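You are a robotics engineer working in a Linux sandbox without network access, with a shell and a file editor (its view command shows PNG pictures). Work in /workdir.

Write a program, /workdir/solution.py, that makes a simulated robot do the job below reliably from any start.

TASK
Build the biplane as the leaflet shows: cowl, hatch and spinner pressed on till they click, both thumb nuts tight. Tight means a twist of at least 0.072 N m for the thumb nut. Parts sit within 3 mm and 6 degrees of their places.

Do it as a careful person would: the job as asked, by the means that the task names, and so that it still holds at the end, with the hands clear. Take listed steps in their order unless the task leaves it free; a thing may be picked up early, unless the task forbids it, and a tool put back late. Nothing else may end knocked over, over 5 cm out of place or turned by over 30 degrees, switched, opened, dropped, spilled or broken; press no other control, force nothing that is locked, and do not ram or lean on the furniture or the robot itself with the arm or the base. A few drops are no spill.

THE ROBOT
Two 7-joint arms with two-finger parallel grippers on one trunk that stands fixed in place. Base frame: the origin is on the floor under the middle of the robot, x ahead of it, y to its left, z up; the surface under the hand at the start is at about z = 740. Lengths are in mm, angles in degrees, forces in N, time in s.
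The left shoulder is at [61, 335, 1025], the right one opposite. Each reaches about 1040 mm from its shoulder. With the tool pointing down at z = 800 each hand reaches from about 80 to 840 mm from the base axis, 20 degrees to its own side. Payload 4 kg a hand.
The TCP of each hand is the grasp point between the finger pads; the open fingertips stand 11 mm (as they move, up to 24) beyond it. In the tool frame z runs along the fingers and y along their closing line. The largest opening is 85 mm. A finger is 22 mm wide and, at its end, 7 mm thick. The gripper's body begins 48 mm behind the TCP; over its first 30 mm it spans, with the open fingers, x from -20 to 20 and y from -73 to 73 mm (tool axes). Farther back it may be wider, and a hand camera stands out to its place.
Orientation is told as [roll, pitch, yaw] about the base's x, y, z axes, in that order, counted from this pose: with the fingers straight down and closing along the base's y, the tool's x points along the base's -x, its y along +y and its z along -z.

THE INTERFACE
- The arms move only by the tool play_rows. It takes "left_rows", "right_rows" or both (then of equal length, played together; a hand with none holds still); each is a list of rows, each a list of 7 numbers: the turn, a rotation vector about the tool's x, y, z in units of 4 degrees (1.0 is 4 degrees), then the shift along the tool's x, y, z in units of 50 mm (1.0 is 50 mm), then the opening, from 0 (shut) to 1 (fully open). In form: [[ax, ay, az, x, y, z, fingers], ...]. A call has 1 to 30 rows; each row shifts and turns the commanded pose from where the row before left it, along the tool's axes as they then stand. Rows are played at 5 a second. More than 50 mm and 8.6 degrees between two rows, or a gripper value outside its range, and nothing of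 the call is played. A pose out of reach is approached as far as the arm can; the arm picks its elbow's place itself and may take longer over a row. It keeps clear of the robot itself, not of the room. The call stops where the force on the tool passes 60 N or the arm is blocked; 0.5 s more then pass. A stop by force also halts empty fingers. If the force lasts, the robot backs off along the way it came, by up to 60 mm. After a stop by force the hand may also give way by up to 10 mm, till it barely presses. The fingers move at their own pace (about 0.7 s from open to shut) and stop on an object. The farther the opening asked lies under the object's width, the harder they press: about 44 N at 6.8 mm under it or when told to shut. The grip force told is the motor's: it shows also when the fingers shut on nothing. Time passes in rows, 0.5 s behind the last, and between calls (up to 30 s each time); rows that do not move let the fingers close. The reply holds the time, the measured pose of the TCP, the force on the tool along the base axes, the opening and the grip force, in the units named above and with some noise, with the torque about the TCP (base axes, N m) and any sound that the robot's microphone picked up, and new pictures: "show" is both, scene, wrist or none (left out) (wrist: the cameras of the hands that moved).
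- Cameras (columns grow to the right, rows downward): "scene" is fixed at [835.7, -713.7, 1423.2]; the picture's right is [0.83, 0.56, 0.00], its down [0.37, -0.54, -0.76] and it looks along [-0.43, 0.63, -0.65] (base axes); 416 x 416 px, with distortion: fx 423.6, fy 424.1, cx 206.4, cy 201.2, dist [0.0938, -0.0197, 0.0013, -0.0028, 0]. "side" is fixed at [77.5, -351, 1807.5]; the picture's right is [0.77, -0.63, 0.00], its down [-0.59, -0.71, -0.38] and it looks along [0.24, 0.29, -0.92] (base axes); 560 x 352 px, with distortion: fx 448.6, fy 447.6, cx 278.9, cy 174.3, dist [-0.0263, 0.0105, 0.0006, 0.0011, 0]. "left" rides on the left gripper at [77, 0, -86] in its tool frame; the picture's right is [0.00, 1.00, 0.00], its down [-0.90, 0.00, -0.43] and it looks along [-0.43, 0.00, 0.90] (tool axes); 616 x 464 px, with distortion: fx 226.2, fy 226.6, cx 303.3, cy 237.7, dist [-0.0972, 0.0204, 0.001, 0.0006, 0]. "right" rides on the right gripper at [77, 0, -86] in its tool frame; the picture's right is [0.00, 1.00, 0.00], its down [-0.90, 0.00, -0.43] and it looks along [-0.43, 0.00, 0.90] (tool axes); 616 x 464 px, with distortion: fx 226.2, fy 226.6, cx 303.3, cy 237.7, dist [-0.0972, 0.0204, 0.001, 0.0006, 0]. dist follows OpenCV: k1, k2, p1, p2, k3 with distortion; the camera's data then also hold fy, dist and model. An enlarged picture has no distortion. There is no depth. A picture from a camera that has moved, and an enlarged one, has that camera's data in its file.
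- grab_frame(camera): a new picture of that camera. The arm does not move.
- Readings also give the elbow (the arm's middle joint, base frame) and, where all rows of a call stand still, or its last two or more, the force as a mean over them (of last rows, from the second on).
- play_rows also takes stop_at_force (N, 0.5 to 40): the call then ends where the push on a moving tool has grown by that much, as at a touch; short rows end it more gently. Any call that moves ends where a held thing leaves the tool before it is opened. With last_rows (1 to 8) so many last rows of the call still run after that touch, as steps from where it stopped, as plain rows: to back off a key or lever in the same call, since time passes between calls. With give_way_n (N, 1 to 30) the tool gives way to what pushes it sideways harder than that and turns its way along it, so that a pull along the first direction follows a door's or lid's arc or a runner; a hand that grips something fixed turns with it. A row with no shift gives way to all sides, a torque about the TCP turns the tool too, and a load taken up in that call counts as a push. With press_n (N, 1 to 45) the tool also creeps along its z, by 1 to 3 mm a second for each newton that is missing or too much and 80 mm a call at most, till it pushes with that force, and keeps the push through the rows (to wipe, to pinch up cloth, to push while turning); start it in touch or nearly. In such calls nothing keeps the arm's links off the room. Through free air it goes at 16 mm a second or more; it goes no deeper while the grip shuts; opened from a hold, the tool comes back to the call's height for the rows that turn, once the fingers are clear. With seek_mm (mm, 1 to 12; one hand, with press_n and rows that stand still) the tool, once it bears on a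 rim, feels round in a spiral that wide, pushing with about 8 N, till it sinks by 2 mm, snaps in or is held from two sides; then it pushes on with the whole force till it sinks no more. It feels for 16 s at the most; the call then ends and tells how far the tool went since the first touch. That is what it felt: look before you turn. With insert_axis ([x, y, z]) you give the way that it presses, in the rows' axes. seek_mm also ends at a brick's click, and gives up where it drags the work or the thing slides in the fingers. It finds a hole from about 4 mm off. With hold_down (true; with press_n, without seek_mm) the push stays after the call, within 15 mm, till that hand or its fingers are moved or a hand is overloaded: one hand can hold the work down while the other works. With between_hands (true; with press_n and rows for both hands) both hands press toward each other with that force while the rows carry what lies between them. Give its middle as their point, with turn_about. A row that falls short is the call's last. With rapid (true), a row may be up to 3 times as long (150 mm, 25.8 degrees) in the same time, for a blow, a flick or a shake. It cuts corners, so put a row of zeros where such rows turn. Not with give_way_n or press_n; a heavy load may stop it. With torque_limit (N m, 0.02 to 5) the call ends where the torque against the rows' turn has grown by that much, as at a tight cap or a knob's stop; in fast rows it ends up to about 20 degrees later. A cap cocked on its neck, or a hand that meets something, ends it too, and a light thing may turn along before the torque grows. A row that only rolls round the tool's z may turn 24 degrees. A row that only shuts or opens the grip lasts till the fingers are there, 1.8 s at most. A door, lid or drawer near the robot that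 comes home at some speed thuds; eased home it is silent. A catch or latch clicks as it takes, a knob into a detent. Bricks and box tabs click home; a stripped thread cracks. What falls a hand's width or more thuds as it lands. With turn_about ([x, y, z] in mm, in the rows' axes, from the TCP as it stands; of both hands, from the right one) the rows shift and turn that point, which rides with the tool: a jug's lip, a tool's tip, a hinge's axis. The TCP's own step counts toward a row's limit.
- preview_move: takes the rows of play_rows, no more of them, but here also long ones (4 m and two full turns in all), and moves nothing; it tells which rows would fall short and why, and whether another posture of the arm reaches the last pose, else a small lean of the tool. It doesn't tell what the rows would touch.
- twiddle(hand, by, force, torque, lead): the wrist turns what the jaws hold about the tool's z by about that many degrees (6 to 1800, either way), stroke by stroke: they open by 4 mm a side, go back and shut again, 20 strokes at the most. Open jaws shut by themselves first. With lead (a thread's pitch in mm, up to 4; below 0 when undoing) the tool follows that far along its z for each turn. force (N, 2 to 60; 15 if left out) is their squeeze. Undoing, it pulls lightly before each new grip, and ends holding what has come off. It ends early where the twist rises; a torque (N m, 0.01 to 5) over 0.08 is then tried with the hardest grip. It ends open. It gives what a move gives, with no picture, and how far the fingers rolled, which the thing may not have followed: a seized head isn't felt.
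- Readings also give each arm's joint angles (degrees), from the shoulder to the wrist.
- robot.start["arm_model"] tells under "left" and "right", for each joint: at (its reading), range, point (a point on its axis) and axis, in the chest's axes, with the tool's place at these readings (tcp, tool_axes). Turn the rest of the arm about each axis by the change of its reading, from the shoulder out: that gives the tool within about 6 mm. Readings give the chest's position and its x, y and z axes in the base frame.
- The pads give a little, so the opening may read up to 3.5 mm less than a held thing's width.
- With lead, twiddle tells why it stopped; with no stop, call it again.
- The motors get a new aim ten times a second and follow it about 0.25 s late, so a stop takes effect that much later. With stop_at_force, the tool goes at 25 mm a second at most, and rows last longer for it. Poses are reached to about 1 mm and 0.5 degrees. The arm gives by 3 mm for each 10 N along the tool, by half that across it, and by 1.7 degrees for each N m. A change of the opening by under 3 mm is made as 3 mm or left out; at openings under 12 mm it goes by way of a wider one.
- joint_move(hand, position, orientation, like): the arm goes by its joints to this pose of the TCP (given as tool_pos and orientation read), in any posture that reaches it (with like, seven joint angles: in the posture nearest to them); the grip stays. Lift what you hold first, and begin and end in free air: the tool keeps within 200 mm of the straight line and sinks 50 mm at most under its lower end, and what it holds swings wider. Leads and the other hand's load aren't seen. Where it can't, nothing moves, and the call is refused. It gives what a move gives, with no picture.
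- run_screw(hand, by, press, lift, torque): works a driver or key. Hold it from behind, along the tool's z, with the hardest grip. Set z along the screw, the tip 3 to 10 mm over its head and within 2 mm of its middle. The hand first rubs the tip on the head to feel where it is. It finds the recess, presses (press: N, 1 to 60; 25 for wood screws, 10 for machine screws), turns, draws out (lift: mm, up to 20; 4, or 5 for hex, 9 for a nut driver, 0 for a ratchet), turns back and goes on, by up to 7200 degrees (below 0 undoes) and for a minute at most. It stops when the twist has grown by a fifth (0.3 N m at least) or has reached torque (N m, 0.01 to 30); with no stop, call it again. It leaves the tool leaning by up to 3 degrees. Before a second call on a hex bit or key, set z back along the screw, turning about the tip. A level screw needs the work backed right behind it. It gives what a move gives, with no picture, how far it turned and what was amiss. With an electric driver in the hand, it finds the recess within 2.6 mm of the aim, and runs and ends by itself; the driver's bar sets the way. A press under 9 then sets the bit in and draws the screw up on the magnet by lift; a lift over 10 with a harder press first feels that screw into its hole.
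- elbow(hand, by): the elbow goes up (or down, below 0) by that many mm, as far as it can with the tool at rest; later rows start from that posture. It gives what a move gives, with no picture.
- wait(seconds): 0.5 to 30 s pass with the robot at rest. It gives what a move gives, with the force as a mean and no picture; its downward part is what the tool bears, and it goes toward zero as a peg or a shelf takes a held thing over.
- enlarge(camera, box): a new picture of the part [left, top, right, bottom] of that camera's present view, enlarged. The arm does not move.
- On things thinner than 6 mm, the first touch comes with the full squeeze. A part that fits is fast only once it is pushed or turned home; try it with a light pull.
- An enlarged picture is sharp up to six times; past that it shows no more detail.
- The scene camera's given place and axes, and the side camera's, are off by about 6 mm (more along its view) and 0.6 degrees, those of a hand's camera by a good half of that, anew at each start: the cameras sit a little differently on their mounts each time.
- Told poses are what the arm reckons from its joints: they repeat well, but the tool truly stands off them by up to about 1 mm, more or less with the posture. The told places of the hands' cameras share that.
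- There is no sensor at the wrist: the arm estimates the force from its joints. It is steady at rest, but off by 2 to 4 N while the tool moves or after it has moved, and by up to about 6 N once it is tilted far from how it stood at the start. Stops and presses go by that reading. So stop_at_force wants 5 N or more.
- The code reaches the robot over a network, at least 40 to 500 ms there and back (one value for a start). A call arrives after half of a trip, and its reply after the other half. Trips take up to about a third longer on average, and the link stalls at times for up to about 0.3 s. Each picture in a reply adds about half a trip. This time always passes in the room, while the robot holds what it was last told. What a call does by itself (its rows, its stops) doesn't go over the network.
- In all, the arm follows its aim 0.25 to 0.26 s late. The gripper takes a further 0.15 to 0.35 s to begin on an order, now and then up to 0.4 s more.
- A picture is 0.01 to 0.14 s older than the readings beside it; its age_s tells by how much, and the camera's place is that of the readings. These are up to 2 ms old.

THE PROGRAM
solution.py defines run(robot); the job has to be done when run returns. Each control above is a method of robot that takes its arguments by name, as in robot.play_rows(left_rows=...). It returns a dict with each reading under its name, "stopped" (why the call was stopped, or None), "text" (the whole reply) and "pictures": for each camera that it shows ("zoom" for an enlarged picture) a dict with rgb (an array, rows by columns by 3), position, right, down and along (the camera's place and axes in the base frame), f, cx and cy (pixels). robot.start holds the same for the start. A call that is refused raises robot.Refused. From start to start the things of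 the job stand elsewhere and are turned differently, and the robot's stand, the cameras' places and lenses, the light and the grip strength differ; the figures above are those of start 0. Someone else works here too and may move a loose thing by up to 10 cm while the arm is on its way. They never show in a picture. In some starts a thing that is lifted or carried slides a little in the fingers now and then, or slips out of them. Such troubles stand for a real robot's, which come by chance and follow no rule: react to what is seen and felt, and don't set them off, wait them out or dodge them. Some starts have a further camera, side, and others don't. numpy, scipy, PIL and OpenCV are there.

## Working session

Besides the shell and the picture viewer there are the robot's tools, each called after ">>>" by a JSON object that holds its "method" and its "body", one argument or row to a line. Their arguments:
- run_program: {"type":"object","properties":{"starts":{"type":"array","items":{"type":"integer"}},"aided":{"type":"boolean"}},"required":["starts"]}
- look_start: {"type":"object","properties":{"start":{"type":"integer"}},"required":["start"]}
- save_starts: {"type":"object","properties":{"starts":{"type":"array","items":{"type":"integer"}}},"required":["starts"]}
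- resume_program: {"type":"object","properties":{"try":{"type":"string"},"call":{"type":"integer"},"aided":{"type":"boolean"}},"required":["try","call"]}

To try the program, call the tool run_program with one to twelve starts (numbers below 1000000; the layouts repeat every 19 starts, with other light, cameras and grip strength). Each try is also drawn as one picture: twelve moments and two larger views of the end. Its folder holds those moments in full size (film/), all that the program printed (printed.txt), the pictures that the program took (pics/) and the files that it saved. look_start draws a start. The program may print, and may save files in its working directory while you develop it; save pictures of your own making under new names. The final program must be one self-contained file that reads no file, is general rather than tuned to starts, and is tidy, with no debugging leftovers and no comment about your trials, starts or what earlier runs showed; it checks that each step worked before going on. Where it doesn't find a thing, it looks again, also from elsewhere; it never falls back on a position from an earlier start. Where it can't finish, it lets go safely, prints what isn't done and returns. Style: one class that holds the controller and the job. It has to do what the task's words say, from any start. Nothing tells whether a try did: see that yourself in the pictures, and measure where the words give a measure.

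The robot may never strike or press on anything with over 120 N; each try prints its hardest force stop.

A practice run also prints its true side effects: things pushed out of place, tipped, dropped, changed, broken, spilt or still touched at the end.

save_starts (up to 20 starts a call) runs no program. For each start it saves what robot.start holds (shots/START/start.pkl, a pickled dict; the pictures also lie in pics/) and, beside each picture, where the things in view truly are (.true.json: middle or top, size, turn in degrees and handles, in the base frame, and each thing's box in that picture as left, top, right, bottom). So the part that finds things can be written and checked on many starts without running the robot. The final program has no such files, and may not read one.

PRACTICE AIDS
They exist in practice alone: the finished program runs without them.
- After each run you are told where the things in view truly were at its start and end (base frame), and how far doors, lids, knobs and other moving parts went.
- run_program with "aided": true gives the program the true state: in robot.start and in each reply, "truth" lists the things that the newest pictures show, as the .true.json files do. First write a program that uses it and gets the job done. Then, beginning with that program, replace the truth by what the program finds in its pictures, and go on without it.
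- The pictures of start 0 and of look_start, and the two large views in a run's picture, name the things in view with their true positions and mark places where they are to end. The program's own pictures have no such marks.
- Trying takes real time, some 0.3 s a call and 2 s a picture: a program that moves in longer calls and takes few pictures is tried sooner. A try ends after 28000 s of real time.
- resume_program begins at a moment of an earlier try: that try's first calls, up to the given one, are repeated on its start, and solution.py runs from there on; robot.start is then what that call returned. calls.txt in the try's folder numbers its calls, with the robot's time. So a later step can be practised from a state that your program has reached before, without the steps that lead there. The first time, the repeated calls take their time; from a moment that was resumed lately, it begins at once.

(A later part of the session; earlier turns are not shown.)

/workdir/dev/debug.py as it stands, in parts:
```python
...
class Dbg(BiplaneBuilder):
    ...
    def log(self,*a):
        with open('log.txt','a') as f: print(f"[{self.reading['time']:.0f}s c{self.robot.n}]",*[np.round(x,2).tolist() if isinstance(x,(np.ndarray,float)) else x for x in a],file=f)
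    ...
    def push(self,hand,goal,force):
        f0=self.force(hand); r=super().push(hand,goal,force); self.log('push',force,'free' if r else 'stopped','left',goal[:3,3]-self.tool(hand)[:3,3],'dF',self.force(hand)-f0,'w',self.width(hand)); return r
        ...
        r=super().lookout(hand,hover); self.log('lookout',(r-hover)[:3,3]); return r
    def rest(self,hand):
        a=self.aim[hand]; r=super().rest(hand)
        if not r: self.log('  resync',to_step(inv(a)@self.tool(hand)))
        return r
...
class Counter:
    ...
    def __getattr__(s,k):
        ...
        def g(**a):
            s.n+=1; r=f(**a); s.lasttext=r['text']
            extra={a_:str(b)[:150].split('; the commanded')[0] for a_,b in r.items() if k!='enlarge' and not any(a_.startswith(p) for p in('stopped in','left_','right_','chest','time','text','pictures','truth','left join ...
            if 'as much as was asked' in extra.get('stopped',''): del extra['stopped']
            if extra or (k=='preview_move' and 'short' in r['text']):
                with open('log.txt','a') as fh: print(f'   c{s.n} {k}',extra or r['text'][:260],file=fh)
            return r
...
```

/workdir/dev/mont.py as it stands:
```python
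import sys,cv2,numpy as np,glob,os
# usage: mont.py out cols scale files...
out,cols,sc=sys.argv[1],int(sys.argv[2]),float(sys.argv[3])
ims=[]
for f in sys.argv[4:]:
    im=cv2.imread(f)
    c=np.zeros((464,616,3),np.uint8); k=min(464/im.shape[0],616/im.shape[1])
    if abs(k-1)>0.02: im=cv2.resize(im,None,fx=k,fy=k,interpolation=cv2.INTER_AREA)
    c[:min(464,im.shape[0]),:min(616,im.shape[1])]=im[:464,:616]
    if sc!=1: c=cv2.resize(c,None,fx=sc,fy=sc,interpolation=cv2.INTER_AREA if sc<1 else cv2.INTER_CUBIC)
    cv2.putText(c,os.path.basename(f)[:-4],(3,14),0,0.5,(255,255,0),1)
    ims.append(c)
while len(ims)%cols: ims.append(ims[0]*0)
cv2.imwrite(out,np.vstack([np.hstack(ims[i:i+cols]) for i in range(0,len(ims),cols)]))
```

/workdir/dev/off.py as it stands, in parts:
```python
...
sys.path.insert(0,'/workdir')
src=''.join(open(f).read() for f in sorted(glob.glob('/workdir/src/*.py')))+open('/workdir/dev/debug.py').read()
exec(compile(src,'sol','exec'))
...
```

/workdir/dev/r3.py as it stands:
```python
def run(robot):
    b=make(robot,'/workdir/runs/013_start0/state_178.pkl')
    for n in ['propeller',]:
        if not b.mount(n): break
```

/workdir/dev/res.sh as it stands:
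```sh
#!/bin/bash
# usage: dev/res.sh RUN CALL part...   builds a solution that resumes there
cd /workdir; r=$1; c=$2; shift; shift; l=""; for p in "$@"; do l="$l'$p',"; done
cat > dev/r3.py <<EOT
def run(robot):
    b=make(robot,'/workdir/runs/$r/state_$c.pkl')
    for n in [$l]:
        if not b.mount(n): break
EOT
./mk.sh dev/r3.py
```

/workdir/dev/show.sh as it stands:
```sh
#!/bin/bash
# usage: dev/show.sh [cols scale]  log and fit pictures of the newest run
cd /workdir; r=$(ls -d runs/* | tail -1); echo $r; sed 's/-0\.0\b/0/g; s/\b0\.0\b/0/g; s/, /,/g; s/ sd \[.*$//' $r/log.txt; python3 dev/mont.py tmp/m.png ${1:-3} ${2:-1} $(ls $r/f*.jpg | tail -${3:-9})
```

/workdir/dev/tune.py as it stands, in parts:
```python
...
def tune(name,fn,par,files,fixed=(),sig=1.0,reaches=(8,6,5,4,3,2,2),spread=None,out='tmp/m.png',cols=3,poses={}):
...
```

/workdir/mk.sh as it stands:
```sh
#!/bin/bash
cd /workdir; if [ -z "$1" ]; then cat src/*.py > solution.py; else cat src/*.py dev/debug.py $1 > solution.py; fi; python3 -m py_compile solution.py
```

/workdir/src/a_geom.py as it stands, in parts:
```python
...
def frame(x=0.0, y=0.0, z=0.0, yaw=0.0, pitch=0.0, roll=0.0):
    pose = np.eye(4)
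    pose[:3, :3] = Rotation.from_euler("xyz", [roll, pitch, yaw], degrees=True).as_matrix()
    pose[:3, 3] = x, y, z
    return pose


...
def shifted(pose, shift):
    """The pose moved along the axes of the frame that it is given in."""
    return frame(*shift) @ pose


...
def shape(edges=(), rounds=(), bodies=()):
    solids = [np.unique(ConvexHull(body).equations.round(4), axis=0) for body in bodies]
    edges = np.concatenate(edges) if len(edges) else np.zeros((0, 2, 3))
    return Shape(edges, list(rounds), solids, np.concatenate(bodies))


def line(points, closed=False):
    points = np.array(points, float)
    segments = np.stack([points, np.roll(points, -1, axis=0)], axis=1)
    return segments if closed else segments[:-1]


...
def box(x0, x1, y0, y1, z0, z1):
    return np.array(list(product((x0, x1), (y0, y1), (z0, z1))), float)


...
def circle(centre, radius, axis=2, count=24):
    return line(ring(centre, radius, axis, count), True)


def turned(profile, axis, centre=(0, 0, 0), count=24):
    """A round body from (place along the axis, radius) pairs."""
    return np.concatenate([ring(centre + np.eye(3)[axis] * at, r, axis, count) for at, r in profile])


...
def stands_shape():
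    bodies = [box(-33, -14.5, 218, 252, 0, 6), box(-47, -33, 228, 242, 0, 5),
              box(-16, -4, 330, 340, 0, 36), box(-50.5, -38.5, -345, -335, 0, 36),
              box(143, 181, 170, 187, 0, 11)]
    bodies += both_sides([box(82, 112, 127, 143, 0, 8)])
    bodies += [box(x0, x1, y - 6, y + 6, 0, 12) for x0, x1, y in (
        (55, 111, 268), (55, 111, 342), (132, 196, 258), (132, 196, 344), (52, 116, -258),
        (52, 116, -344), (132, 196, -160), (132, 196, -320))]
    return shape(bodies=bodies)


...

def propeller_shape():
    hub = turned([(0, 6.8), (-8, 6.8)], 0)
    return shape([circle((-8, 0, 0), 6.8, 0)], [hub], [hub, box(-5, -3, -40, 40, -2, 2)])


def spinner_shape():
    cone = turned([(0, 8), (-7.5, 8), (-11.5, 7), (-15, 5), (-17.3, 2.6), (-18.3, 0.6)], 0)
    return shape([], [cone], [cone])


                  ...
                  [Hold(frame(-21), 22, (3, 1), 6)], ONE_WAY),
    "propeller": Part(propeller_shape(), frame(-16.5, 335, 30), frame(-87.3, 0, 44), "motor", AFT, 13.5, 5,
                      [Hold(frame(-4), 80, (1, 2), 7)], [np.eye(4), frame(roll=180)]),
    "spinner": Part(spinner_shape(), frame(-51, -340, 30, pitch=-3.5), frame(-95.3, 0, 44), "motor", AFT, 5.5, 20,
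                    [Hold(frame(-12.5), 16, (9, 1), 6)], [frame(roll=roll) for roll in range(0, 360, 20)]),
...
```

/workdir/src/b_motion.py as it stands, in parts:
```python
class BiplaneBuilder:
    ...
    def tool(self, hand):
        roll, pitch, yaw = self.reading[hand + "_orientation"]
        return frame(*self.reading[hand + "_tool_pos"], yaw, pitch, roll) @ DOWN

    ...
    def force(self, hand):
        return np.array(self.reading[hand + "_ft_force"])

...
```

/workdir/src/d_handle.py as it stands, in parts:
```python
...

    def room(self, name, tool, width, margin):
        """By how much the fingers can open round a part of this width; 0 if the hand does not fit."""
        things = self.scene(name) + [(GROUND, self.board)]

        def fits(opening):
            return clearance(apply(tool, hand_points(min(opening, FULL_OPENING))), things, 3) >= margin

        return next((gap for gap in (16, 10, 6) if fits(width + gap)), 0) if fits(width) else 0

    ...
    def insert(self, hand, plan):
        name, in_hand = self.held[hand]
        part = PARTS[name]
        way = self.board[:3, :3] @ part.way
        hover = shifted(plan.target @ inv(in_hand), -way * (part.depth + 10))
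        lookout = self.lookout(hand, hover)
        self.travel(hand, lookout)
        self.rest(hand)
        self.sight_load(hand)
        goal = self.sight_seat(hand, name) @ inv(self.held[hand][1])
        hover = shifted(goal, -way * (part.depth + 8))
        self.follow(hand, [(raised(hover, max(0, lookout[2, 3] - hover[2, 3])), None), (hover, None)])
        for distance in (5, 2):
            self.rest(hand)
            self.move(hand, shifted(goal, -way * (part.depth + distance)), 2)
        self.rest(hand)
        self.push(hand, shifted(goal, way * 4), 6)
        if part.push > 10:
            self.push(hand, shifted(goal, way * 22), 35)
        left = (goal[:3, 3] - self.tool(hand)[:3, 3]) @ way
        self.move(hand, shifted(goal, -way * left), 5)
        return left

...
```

View /workdir/tmp/m.png

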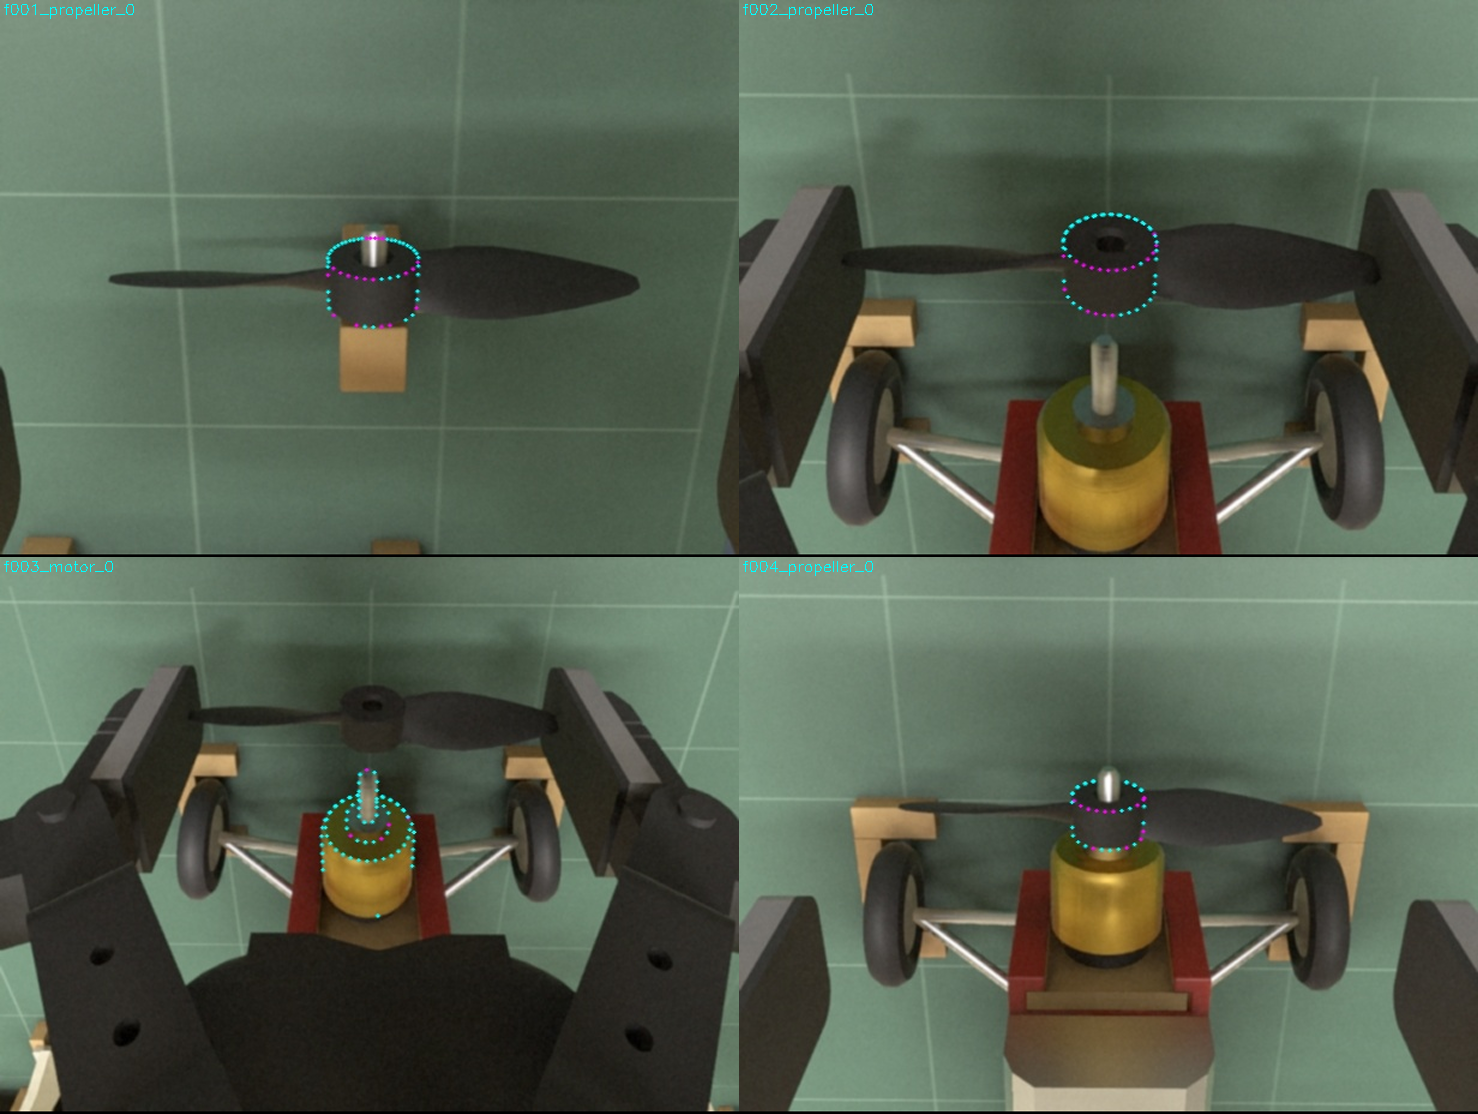

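```bash
cd /workdir && python3 - <<'EOF'
exec(open('dev/tune.py').read())
def fn(p):
    hub = turned([(0, p.r), (p.l, p.r)], 0)
    E=[circle((p.l, 0, 0), p.r, 0), circle((p.l,0,0),p.hr,0,12)]
    st=[(8,p.a0,p.b0),(15,p.a1,p.b1),(23,p.a2,p.b2),(31,p.a3,p.b3),(37,p.a4,p.b4),(40,p.a5,p.b5)]
    for s in (1,-1):
        pts=[(p.x+a,s*y,s*b) for y,a,b in st]+[(p.x-a,s*y,-s*b) for y,a,b in st[::-1]]
        E.append(line(pts))
    return shape(E, [hub], [hub])
tune('propeller',fn,dict(r=6.8,l=-8,hr=2.2,x=-4,a0=3,a1=3,a2=2.5,a3=1.8,a4=1,a5=.5,b0=3,b1=4,b2=4.5,b3=4,b4=2.5,b5=1),[f'runs/015_start0/f00{i}_propeller.pkl' for i in (1,2,4)],sig=1.5,spread=(2,2,.5,1,2,1),reaches=(14,10,8,6,5,4,3,2,2))
EOF
dev/res.sh 015_start0 206 spinner tailplane fin
```

```text
r=6.74 l=-7.88 hr=1.90 x=-3.88 a0=3.73 a1=3.64 a2=2.34 a3=1.42 a4=0.78 a5=0.48 b0=3.12 b1=5.41 b2=6.52 b3=5.09 b4=3.38 b5=1.68
scores [0.67 0.74 0.77]
0 board [-14.69 335.59  29.91  -0.01   0.05   0.05] tool [-5.64  1.3  49.91]
1 board [-111.12    0.3    43.38    0.31    1.38   -0.81] tool [-3.79  0.23  5.82]
2 board [-86.7   -0.69  43.39   1.5   -1.78  -0.83] tool [-3.23 -0.06 51.4 ]
```

View /workdir/tmp/m.png

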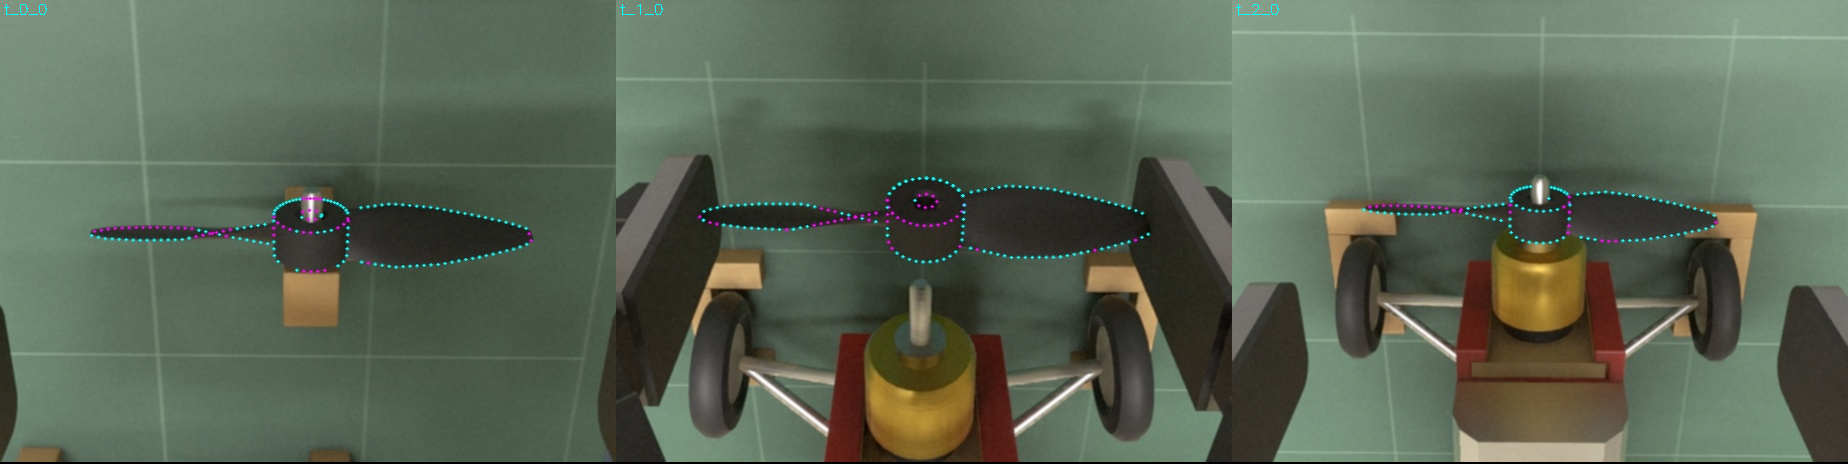

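>>> {"method": "resume_program", "body": {
  "try": "runs/015_start0",
  "call": 206
}}

```text
start 0: the program ran to its end; ended at 417 s after 88 calls; force stops 1, the hardest at 60 N; side effects: none; picture: runs/016_start0/film.png
truly, at the start (base frame, mm): lower wing middle [543.0, 232.0, 768.0], turned -90.0 degrees; lower wing middle [463.0, -361.0, 768.0], turned -90.0 degrees; wing strut middle [476.0, 70.0, 799.0], turned -90.0 degrees; wing strut middle [476.0, -200.0, 799.0], turned -90.0 degrees; upper wing middle [543.0, -305.0, 768.0], turned -90.0 degrees; tailplane middle [464.0, 240.0, 766.0], turned -90.0 degrees; tail fin middle [545.0, 114.0, 781.0], turned -90.0 degrees; micro receiver middle [249.0, 130.0, 762.0], turned 160.0 degrees; two-cell battery middle [358.0, -392.0, 764.0], turned -167.0 degrees; nose motor middle [337.0, 170.0, 768.0], turned -90.0 degrees; small propeller middle [359.0, 270.0, 782.0], turned -90.0 degrees; thumb nut middle [276.0, -262.0, 758.0], turned 121.0 degrees; thumb nut middle [285.0, -307.0, 758.0], turned 47.0 degrees; top cowl middle [555.0, 23.0, 761.0], turned -97.0 degrees; canopy hatch middle [378.0, -231.0, 766.0], turned -68.0 degrees; spinner cone middle [319.0, -405.0, 781.0], turned -90.0 degrees
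truly, at the end (base frame, mm): lower wing middle [552.0, 232.0, 768.0], turned -90.0 degrees; lower wing middle [475.0, -361.0, 768.0], turned -90.0 degrees; wing strut middle [487.0, 71.0, 799.0], turned -90.0 degrees; wing strut middle [488.0, -199.0, 799.0], turned -90.0 degrees; upper wing middle [555.0, -304.0, 768.0], turned -90.0 degrees; tailplane middle [476.0, 240.0, 766.0], turned -89.0 degrees; tail fin middle [566.0, -68.0, 834.0], turned -90.0 degrees; nose motor middle [312.0, -66.0, 796.0], turned -90.0 degrees; small propeller middle [300.0, -66.0, 795.0], turned -90.0 degrees; thumb nut middle [287.0, -262.0, 758.0], turned 121.0 degrees; thumb nut middle [297.0, -307.0, 758.0], turned 47.0 degrees; top cowl middle [352.0, -66.0, 821.0], turned -90.0 degrees; canopy hatch middle [455.0, -66.0, 826.0], turned -90.0 degrees; spinner cone middle [287.0, -66.0, 795.0], turned -90.0 degrees; biplane fuselage middle [449.0, -66.0, 816.0], turned -90.0 degrees; biplane leaflet middle [724.0, -81.0, 873.0], turned -95.0 degrees
```

```bash
cd /workdir && dev/show.sh 4 0.8 12
```

```text
runs/016_start0
[300s c206] ==== MOUNT spinner
[305s c210] PLAN spinner right grip [-12.5,0,-6.0,0,0,0] gap 16 10 from [-51.0,-340.0,30.0,0,-3.5,0] 1.8s
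[309s c212]   resync [-1.01,-0.37,-0.91,0,-0.1,-0.04]
[309s c213] fit1 spinner score 0.82 d [-1.41,0.67,0,0,0,0.01]
[314s c216] fingers right 0 -> 15.9 43.7 F [0.5,0,-0.4]
[318s c218] lookout [40.0,0.11,30.0]
[322s c221]   resync [2.0,-0.71,0.52,0.2,0,-0.34]
[322s c222] fit2 spinner score 0.27 d [-0.08,0.22,0,0.01,0,-0.01]
[322s c223] fit3 motor score 0.81 d [0.13,0.15,0,0,-0.02,0.02]
[334s c231] push 6 stopped left [4.31,-0.2,0.07] dF [-3.3,-0.2,-0.4] w 15.9
   c232 play_rows {'heard': 'snap'}
[339s c232] push 35 free left [7.51,0.45,-0.83] dF [-15.5,0.1,4.5] w 15.9
[340s c233] RELEASE spinner rel seat [13.83,-0.41,0.91,0.39,-0.5,0.15]
[342s c234] fingers right 26 -> 25.7 0.1 F [0.6,-0.1,-1.5]
[345s c237] fit4 spinner score 0.71 d [-1.23,-0.19,-1.14,-0.02,-0.26,-0.02]
[345s c237] ==== DONE spinner True rel seat [12.6,-0.6,-0.25,0.38,-0.76,0.14]
[345s c237] CHECKPOINT spinner call 237
[345s c237] ==== MOUNT tailplane
[349s c241] PLAN tailplane left grip [15.0,0,1.0,0,0,90.0] gap 16 10 from [69.6,305.0,12.0,0,0,0] 1.6s
[354s c243]   resync [1.08,-0.17,-1.26,0.2,0.2,-0.04]
[354s c244] fit5 tailplane score 0.35 d [-3.02,0.82,0.14,0.14,-0.06,0.13]
   c247 play_rows {'stopped': 'stopped in row 1 (left hand): the force on the tool passed its limit at 60 N (the readings are from after the stop)','stops so far': '1,the hardest at 60 N'}
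   c248 wait {'stops so far': '1,the hardest at 60 N'}
[360s c248] NOT ARRIVED left [0.56,-0.93,-5.8,0.64,0.14,-0.02] None 
[360s c248] fingers left 0 -> 0 31.2 F [-1.5,-0.3,0.4]
   c249 play_rows {'stops so far': '1,the hardest at 60 N'}
[362s c249] lookout [45.0,0.12,0]
   c251 play_rows {'stops so far': '1,the hardest at 60 N'}
   c252 wait {'stops so far': '1,the hardest at 60 N'}
[366s c253] fit6 tailplane score 0.07 d [-0.22,-0.05,0,0.01,0.03,-0.02]
[366s c254] fit7 fus score 0.58 d [0.2,-0.19,0.08,-0.07,-0.04,0.09]
   c255 play_rows {'stops so far': '1,the hardest at 60 N'}
   c256 wait {'stops so far': '1,the hardest at 60 N'}
   c257 play_rows {'stops so far': '1,the hardest at 60 N'}
   c258 wait {'stops so far': '1,the hardest at 60 N'}
   c259 play_rows {'stops so far': '1,the hardest at 60 N'}
   c260 wait {'stops so far': '1,the hardest at 60 N'}
   c261 play_rows {'stops so far': '1,the hardest at 60 N'}
   c262 wait {'stops so far': '1,the hardest at 60 N'}
[377s c262] push 6 stopped left [0.3,-0.14,-6.89] dF [-1.3,-0.6,0.9] w 0
   c263 play_rows {'stops so far': '1,the hardest at 60 N'}
[378s c263] RELEASE tailplane rel seat [-0.16,0.06,3.0,-0.03,0.09,-0.24]
   c264 play_rows {'stops so far': '1,the hardest at 60 N'}
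[380s c264] fingers left 52 -> 52.1 0.1 F [-0.6,-0.4,1.3]
   c265 play_rows {'stops so far': '1,the hardest at 60 N'}
   c266 wait {'stops so far': '1,the hardest at 60 N'}
[383s c267] fit8 tailplane score 0.30 d [-0.48,0.47,0.6,0.79,-0.02,0.36]
[383s c267] ==== DONE tailplane True rel seat [-0.63,0.53,3.6,0.76,0.07,0.12]
[383s c267] CHECKPOINT tailplane call 267
[383s c267] ==== MOUNT fin
[383s c269] PLAN fin left grip [6.0,0,18.0,0,0,0] gap 16 10 from [161.8,178.2,12.0,0,0,0] 0.6s
   c270 play_rows {'stops so far': '1,the hardest at 60 N'}
   c271 wait {'stops so far': '1,the hardest at 60 N'}
[388s c272] fit9 fin score 0.44 d [-0.41,1.21,0,-0.08,0,1.56]
   c273 play_rows {'stops so far': '1,the hardest at 60 N'}
   c274 play_rows {'stops so far': '1,the hardest at 60 N'}
   c275 play_rows {'stops so far': '1,the hardest at 60 N'}
[394s c275] fingers left 0 -> 4.1 40.7 F [0.2,-3.1,1.9]
   c276 play_rows {'stops so far': '1,the hardest at 60 N'}
[396s c276] lookout [0,0,0]
   c278 play_rows {'stops so far': '1,the hardest at 60 N'}
   c279 wait {'stops so far': '1,the hardest at 60 N'}
[400s c280] fit10 fin score 0.43 d [-0.01,-0.3,0,0.19,0,-0.05]
[400s c281] fit11 tailplane score 0.18 d [-0.6,0.46,-0.07,0.06,0.03,-0.03]
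   c282 play_rows {'stops so far': '1,the hardest at 60 N'}
   c283 wait {'stops so far': '1,the hardest at 60 N'}
   c284 play_rows {'stops so far': '1,the hardest at 60 N'}
   c285 wait {'stops so far': '1,the hardest at 60 N'}
   c286 play_rows {'stops so far': '1,the hardest at 60 N'}
   c287 wait {'stops so far': '1,the hardest at 60 N'}
   c288 play_rows {'stops so far': '1,the hardest at 60 N'}
   c289 wait {'stops so far': '1,the hardest at 60 N'}
[411s c289] push 6 stopped left [0.32,-0.27,-7.2] dF [0,0.3,0.2] w 4.1
   c290 play_rows {'stops so far': '1,the hardest at 60 N'}
[412s c290] RELEASE fin rel seat [-1.3,1.32,6.69,0.91,-0.11,-0.11]
   c291 play_rows {'stops so far': '1,the hardest at 60 N'}
[414s c291] fingers left 14 -> 14.0 0.1 F [-0.2,-0.5,1.2]
   c292 play_rows {'stops so far': '1,the hardest at 60 N'}
   c293 wait {'stops so far': '1,the hardest at 60 N'}
[417s c294] fit12 fin score 0.38 d [-0.37,2.38,-0.37,0.8,-0.63,-0.45]
[417s c294] ==== DONE fin True rel seat [-1.66,3.7,6.36,1.7,-0.73,-0.56]
[417s c294] CHECKPOINT fin call 294
```

View /workdir/tmp/m.png

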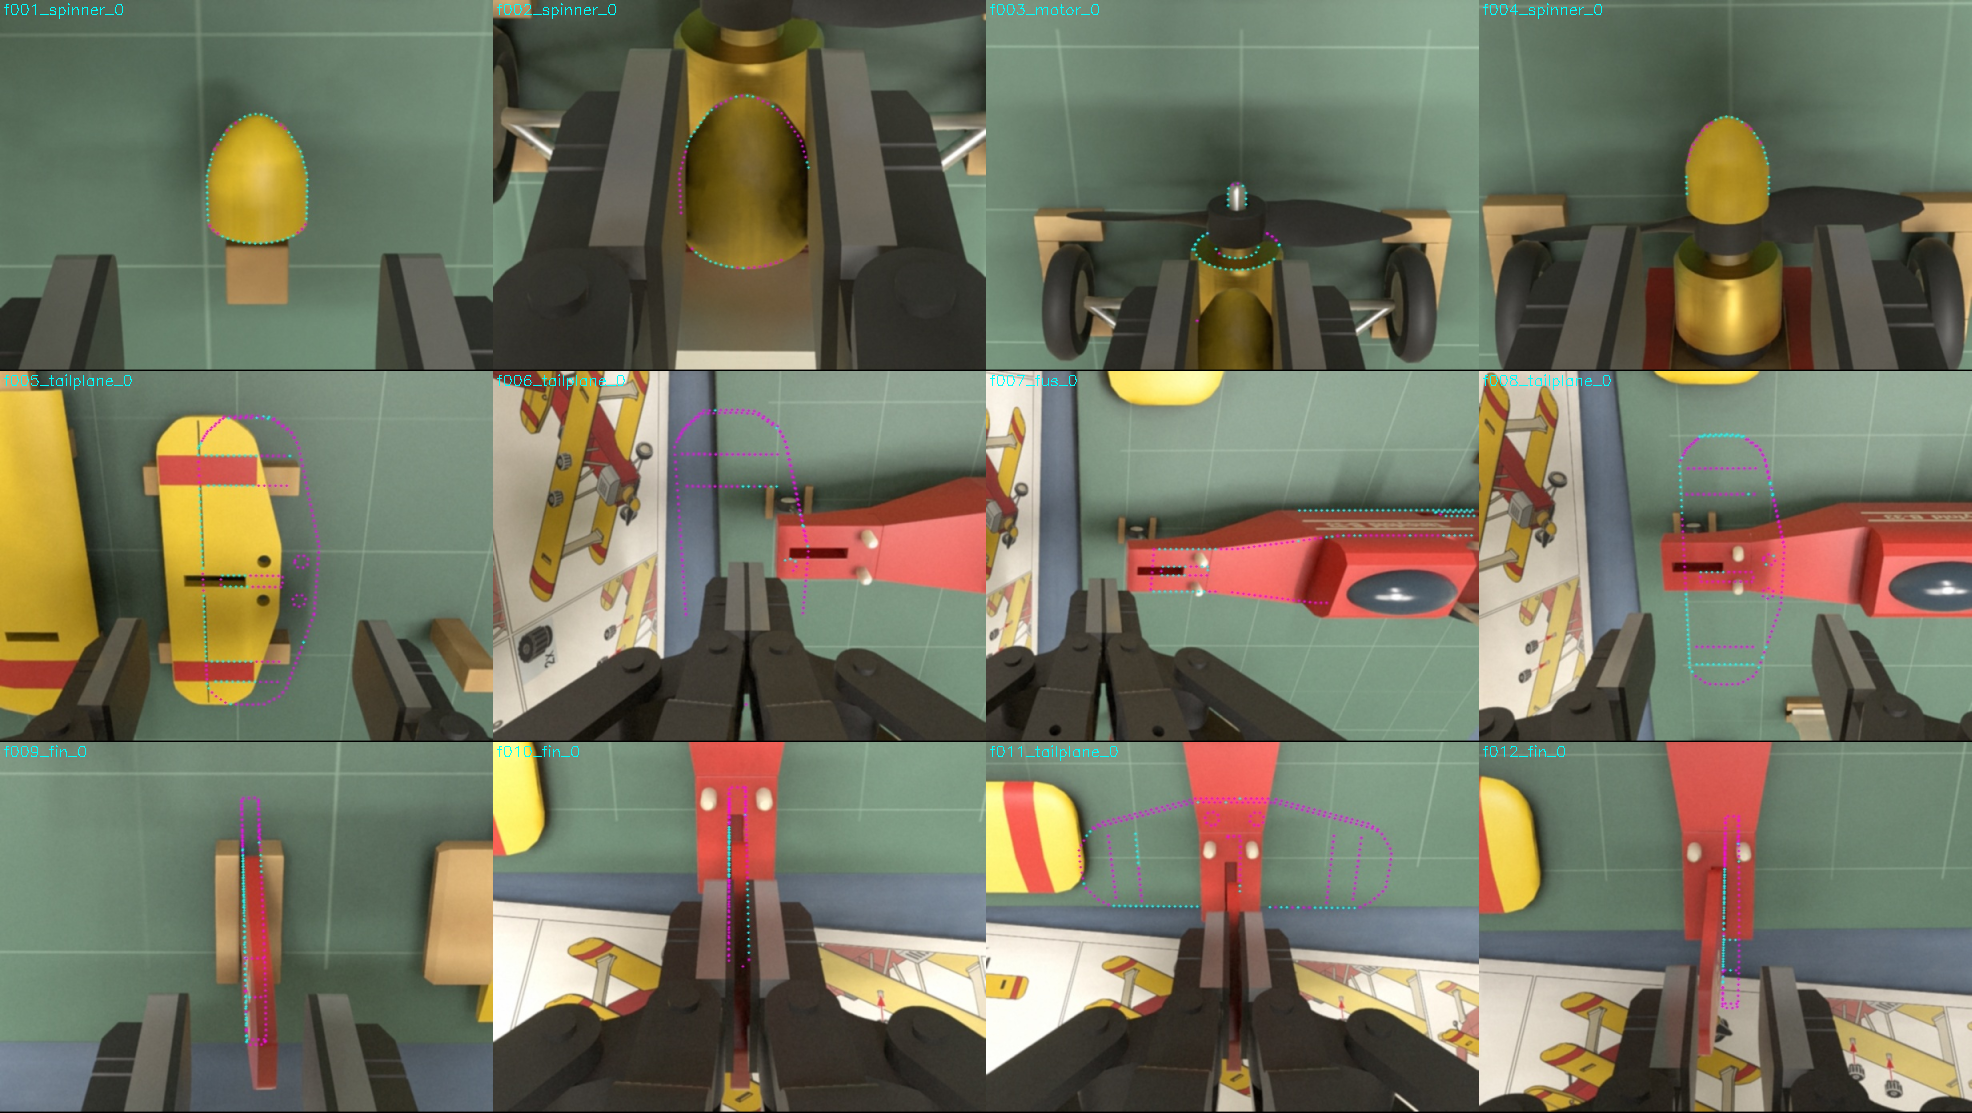

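```bash
cd /workdir && python3 - <<'EOF'
s=open('src/d_handle.py').read()
s=s.replace('''        if part.push > 10:
            self.push(hand, shifted(goal, way * 22), 35)
''','''        if part.push > 10:
            self.press(hand, goal, way, 45)
''')
s=s.replace('''    def room(''','''    def press(self, hand, goal, way, limit):
        """Presses on step by step until a click is heard; gives up at the limit, in N, or past the goal."""
        idle, step = self.force(hand), 2.0 if way[2] < -0.5 else 0.7
        for _ in range(30):
            self.move(hand, shifted(self.aim[hand], way * step))
            if "snap" in (self.reading.get("heard") or ""):
                return True
            if (idle - self.force(hand)) @ way > limit or (self.tool(hand) - goal)[:3, 3] @ way > 4:
                break
        return False

    def room(''')
open('src/d_handle.py','w').write(s)
s=open('src/a_geom.py').read()
old=s[s.index("def propeller_shape"):s.index("def spinner_shape")]
s=s.replace(old,'''def propeller_shape():
    hub = turned([(0, 6.75), (-8, 6.75)], 0)
    chords = np.array([(3.7, 8, 3.1), (3.6, 15, 5.4), (2.3, 23, 6.5), (1.4, 31, 5.1), (0.8, 37, 3.4), (0.5, 40, 1.7)])
    blades = [np.r_[chords, chords[::-1] * (-1, 1, -1)] * (1, end, end) - (4, 0, 0) for end in (1, -1)]
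    return shape([line(blade) for blade in blades], [hub], [hub, box(-4.5, -3.5, -40, 40, -1, 1)])


''')
s=s.replace("frame(-16.5, 335, 30)","frame(-14.8, 335, 30)").replace("box(-16, -4, 330, 340, 0, 36)","box(-14.5, -4, 330, 340, 0, 36)").replace("frame(-51, -340, 30, pitch=-3.5)","frame(-52.2, -340, 30, pitch=-3.5)").replace("box(-50.5, -38.5, -345, -335, 0, 36)","box(-52, -41, -345, -335, 0, 36)")
open('src/a_geom.py','w').write(s)
s=open('dev/debug.py').read()
s=s.replace("('stopped in',","('stopped in','stops so',")
s=s.replace("    def rest(self",'''    def press(self,hand,goal,way,limit):
        self.trace=[]; self.tr=(hand,goal,way,self.force(hand)); r=super().press(hand,goal,way,limit); self.log('press',r,' '.join(self.trace)); self.tr=None; return r
    tr=None
    def move(self,*a,**k):
        r=super().move(*a,**k)
        if self.tr: h,g,w,f=self.tr; self.trace.append(f"{(self.tool(h)-g)[:3,3]@w:.1f}/{(f-self.force(h))@w:.0f}")
        return r
    def rest(self''')
open('dev/debug.py','w').write(s)
EOF
dev/res.sh 015_start0 206 spinner tailplane fin
```

```text
(no output)
```

>>> {"method": "resume_program", "body": {
  "try": "runs/015_start0",
  "call": 206
}}

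```text
start 0: the program ran to its end; ended at 424 s after 98 calls; force stops 0; side effects: none; picture: runs/017_start0/film.png
truly, at the start (base frame, mm): lower wing middle [543.0, 232.0, 768.0], turned -90.0 degrees; lower wing middle [463.0, -361.0, 768.0], turned -90.0 degrees; wing strut middle [476.0, 70.0, 799.0], turned -90.0 degrees; wing strut middle [476.0, -200.0, 799.0], turned -90.0 degrees; upper wing middle [543.0, -305.0, 768.0], turned -90.0 degrees; tailplane middle [464.0, 240.0, 766.0], turned -90.0 degrees; tail fin middle [545.0, 114.0, 781.0], turned -90.0 degrees; micro receiver middle [249.0, 130.0, 762.0], turned 160.0 degrees; two-cell battery middle [358.0, -392.0, 764.0], turned -167.0 degrees; nose motor middle [337.0, 170.0, 768.0], turned -90.0 degrees; small propeller middle [359.0, 270.0, 782.0], turned -90.0 degrees; thumb nut middle [276.0, -262.0, 758.0], turned 121.0 degrees; thumb nut middle [285.0, -307.0, 758.0], turned 47.0 degrees; top cowl middle [555.0, 23.0, 761.0], turned -97.0 degrees; canopy hatch middle [378.0, -231.0, 766.0], turned -68.0 degrees; spinner cone middle [319.0, -405.0, 781.0], turned -90.0 degrees
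truly, at the end (base frame, mm): lower wing middle [543.0, 231.0, 768.0], turned -90.0 degrees; lower wing middle [463.0, -361.0, 768.0], turned -90.0 degrees; wing strut middle [476.0, 70.0, 799.0], turned -90.0 degrees; wing strut middle [476.0, -200.0, 799.0], turned -90.0 degrees; upper wing middle [543.0, -305.0, 768.0], turned -90.0 degrees; tailplane middle [543.0, -66.0, 814.0], turned -90.0 degrees; tail fin middle [548.0, -66.0, 834.0], turned -91.0 degrees; nose motor middle [300.0, -66.0, 796.0], turned -90.0 degrees; small propeller middle [288.0, -66.0, 795.0], turned -90.0 degrees; thumb nut middle [276.0, -262.0, 758.0], turned 121.0 degrees; thumb nut middle [285.0, -307.0, 758.0], turned 47.0 degrees; top cowl middle [341.0, -66.0, 821.0], turned -90.0 degrees; canopy hatch middle [444.0, -66.0, 826.0], turned -90.0 degrees; spinner cone middle [275.0, -66.0, 795.0], turned -90.0 degrees; biplane fuselage middle [437.0, -66.0, 816.0], turned -90.0 degrees; biplane leaflet middle [724.0, -81.0, 873.0], turned -95.0 degrees
```

```bash
cd /workdir && dev/show.sh 4 0.8 8
```

```text
runs/017_start0
[300s c206] ==== MOUNT spinner
[306s c210] PLAN spinner right grip [-12.5,0,-6.0,0,0,0] gap 16 10 from [-51.0,-340.0,30.0,0,-3.5,0] 1.8s
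[309s c213] fit1 spinner score 0.81 d [-1.61,0.79,0,0,0,-0.04]
[314s c216] fingers right 0 -> 15.9 43.8 F [-0.3,0.1,-1.2]
[318s c218] lookout [40.0,0.11,30.0]
[323s c222] fit2 spinner score 0.27 d [-0.2,0.24,-0.02,0,0,-0.01]
[323s c223] fit3 motor score 0.78 d [0.15,0.07,0.01,0,-0.01,0]
[334s c231] push 6 stopped left [4.41,0.2,-0.09] dF [-3.5,0.9,-0.6] w 15.9
   c243 play_rows {'heard': 'snap'}
[344s c243] press True -0.1/1 0/1 0.1/2 0.2/3 0.5/5 0.6/5 0.8/5 1.2/7 1.4/6 1.7/8 1.8/8 2.0/9
[345s c244] RELEASE spinner rel seat [1.69,-0.63,0.69,0.3,-0.6,-0.05]
[346s c245] fingers right 26 -> 25.7 0.1 F [0.7,-1.2,-2.6]
[349s c248] fit4 spinner score 0.80 d [0.02,0.17,0.49,0,0.02,0]
[349s c248] ==== DONE spinner True rel seat [1.7,-0.46,1.18,0.3,-0.58,-0.05]
[349s c248] CHECKPOINT spinner call 248
[349s c248] ==== MOUNT tailplane
[353s c252] PLAN tailplane left grip [15.0,0,1.0,0,0,90.0] gap 16 10 from [69.6,305.0,12.0,0,0,0] 1.7s
[359s c254]   resync [-0.12,-1.58,-0.86,0.2,0.1,0.06]
[359s c255] fit5 tailplane score 0.92 d [1.35,0.76,0.49,0.22,-0.13,-0.24]
[365s c258] fingers left 0 -> 42.1 43.6 F [-0.1,0.7,0.2]
[367s c259] lookout [45.0,0.12,0]
[372s c262]   resync [0.52,1.26,1.18,0.1,0,-0.14]
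[372s c263] fit6 tailplane score 0.91 d [-0.39,0.34,-0.79,0.17,-0.4,0.11]
[372s c264] fit7 fus score 0.83 d [1.34,-0.19,0.29,-0.14,0.08,-0.1]
[385s c272] push 6 stopped left [0.32,0.08,-4.34] dF [0.9,0.6,0.1] w 42.1
[386s c273] RELEASE tailplane rel seat [0.96,-0.25,0.67,-0.1,0.23,-0.07]
[388s c274] fingers left 52 -> 52.4 0.1 F [1.1,1.1,1.1]
[391s c277] fit8 tailplane score 0.97 d [-0.13,-0.92,0.93,-0.25,-0.02,0.09]
[391s c277] ==== DONE tailplane True rel seat [0.83,-1.17,1.61,-0.35,0.21,0.02]
[391s c277] CHECKPOINT tailplane call 277
[391s c277] ==== MOUNT fin
[391s c279] PLAN fin left grip [6.0,0,18.0,0,0,0] gap 16 10 from [161.8,178.2,12.0,0,0,0] 0.6s
[396s c282] fit9 fin score 0.75 d [0.3,1.2,0,-0.19,0,1.81]
[402s c285] fingers left 0 -> 4.1 40.4 F [1.5,-3.3,0.1]
[403s c286] lookout [0,0,0]
[408s c290] fit10 fin score 0.62 d [0.28,0.09,0,0.24,0.07,-0.06]
[408s c291] fit11 tailplane score 0.99 d [-0.46,0,-0.29,0.23,-0.32,-0.05]
[418s c299] push 6 stopped left [0.34,-0.4,-14.44] dF [-1.4,0.1,0.8] w 4.1
[418s c300] RELEASE fin rel seat [0.14,-0.81,11.68,-0.24,-0.23,-0.1]
[420s c301] fingers left 14 -> 14.0 0 F [-0.6,-0.5,1.2]
[423s c304] fit12 fin score 0.77 d [0.24,0.08,0.29,0.63,0.53,-0.58]
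[423s c304] ==== DONE fin True rel seat [0.38,-0.73,11.97,0.4,0.3,-0.67]
[423s c304] CHECKPOINT fin call 304
```

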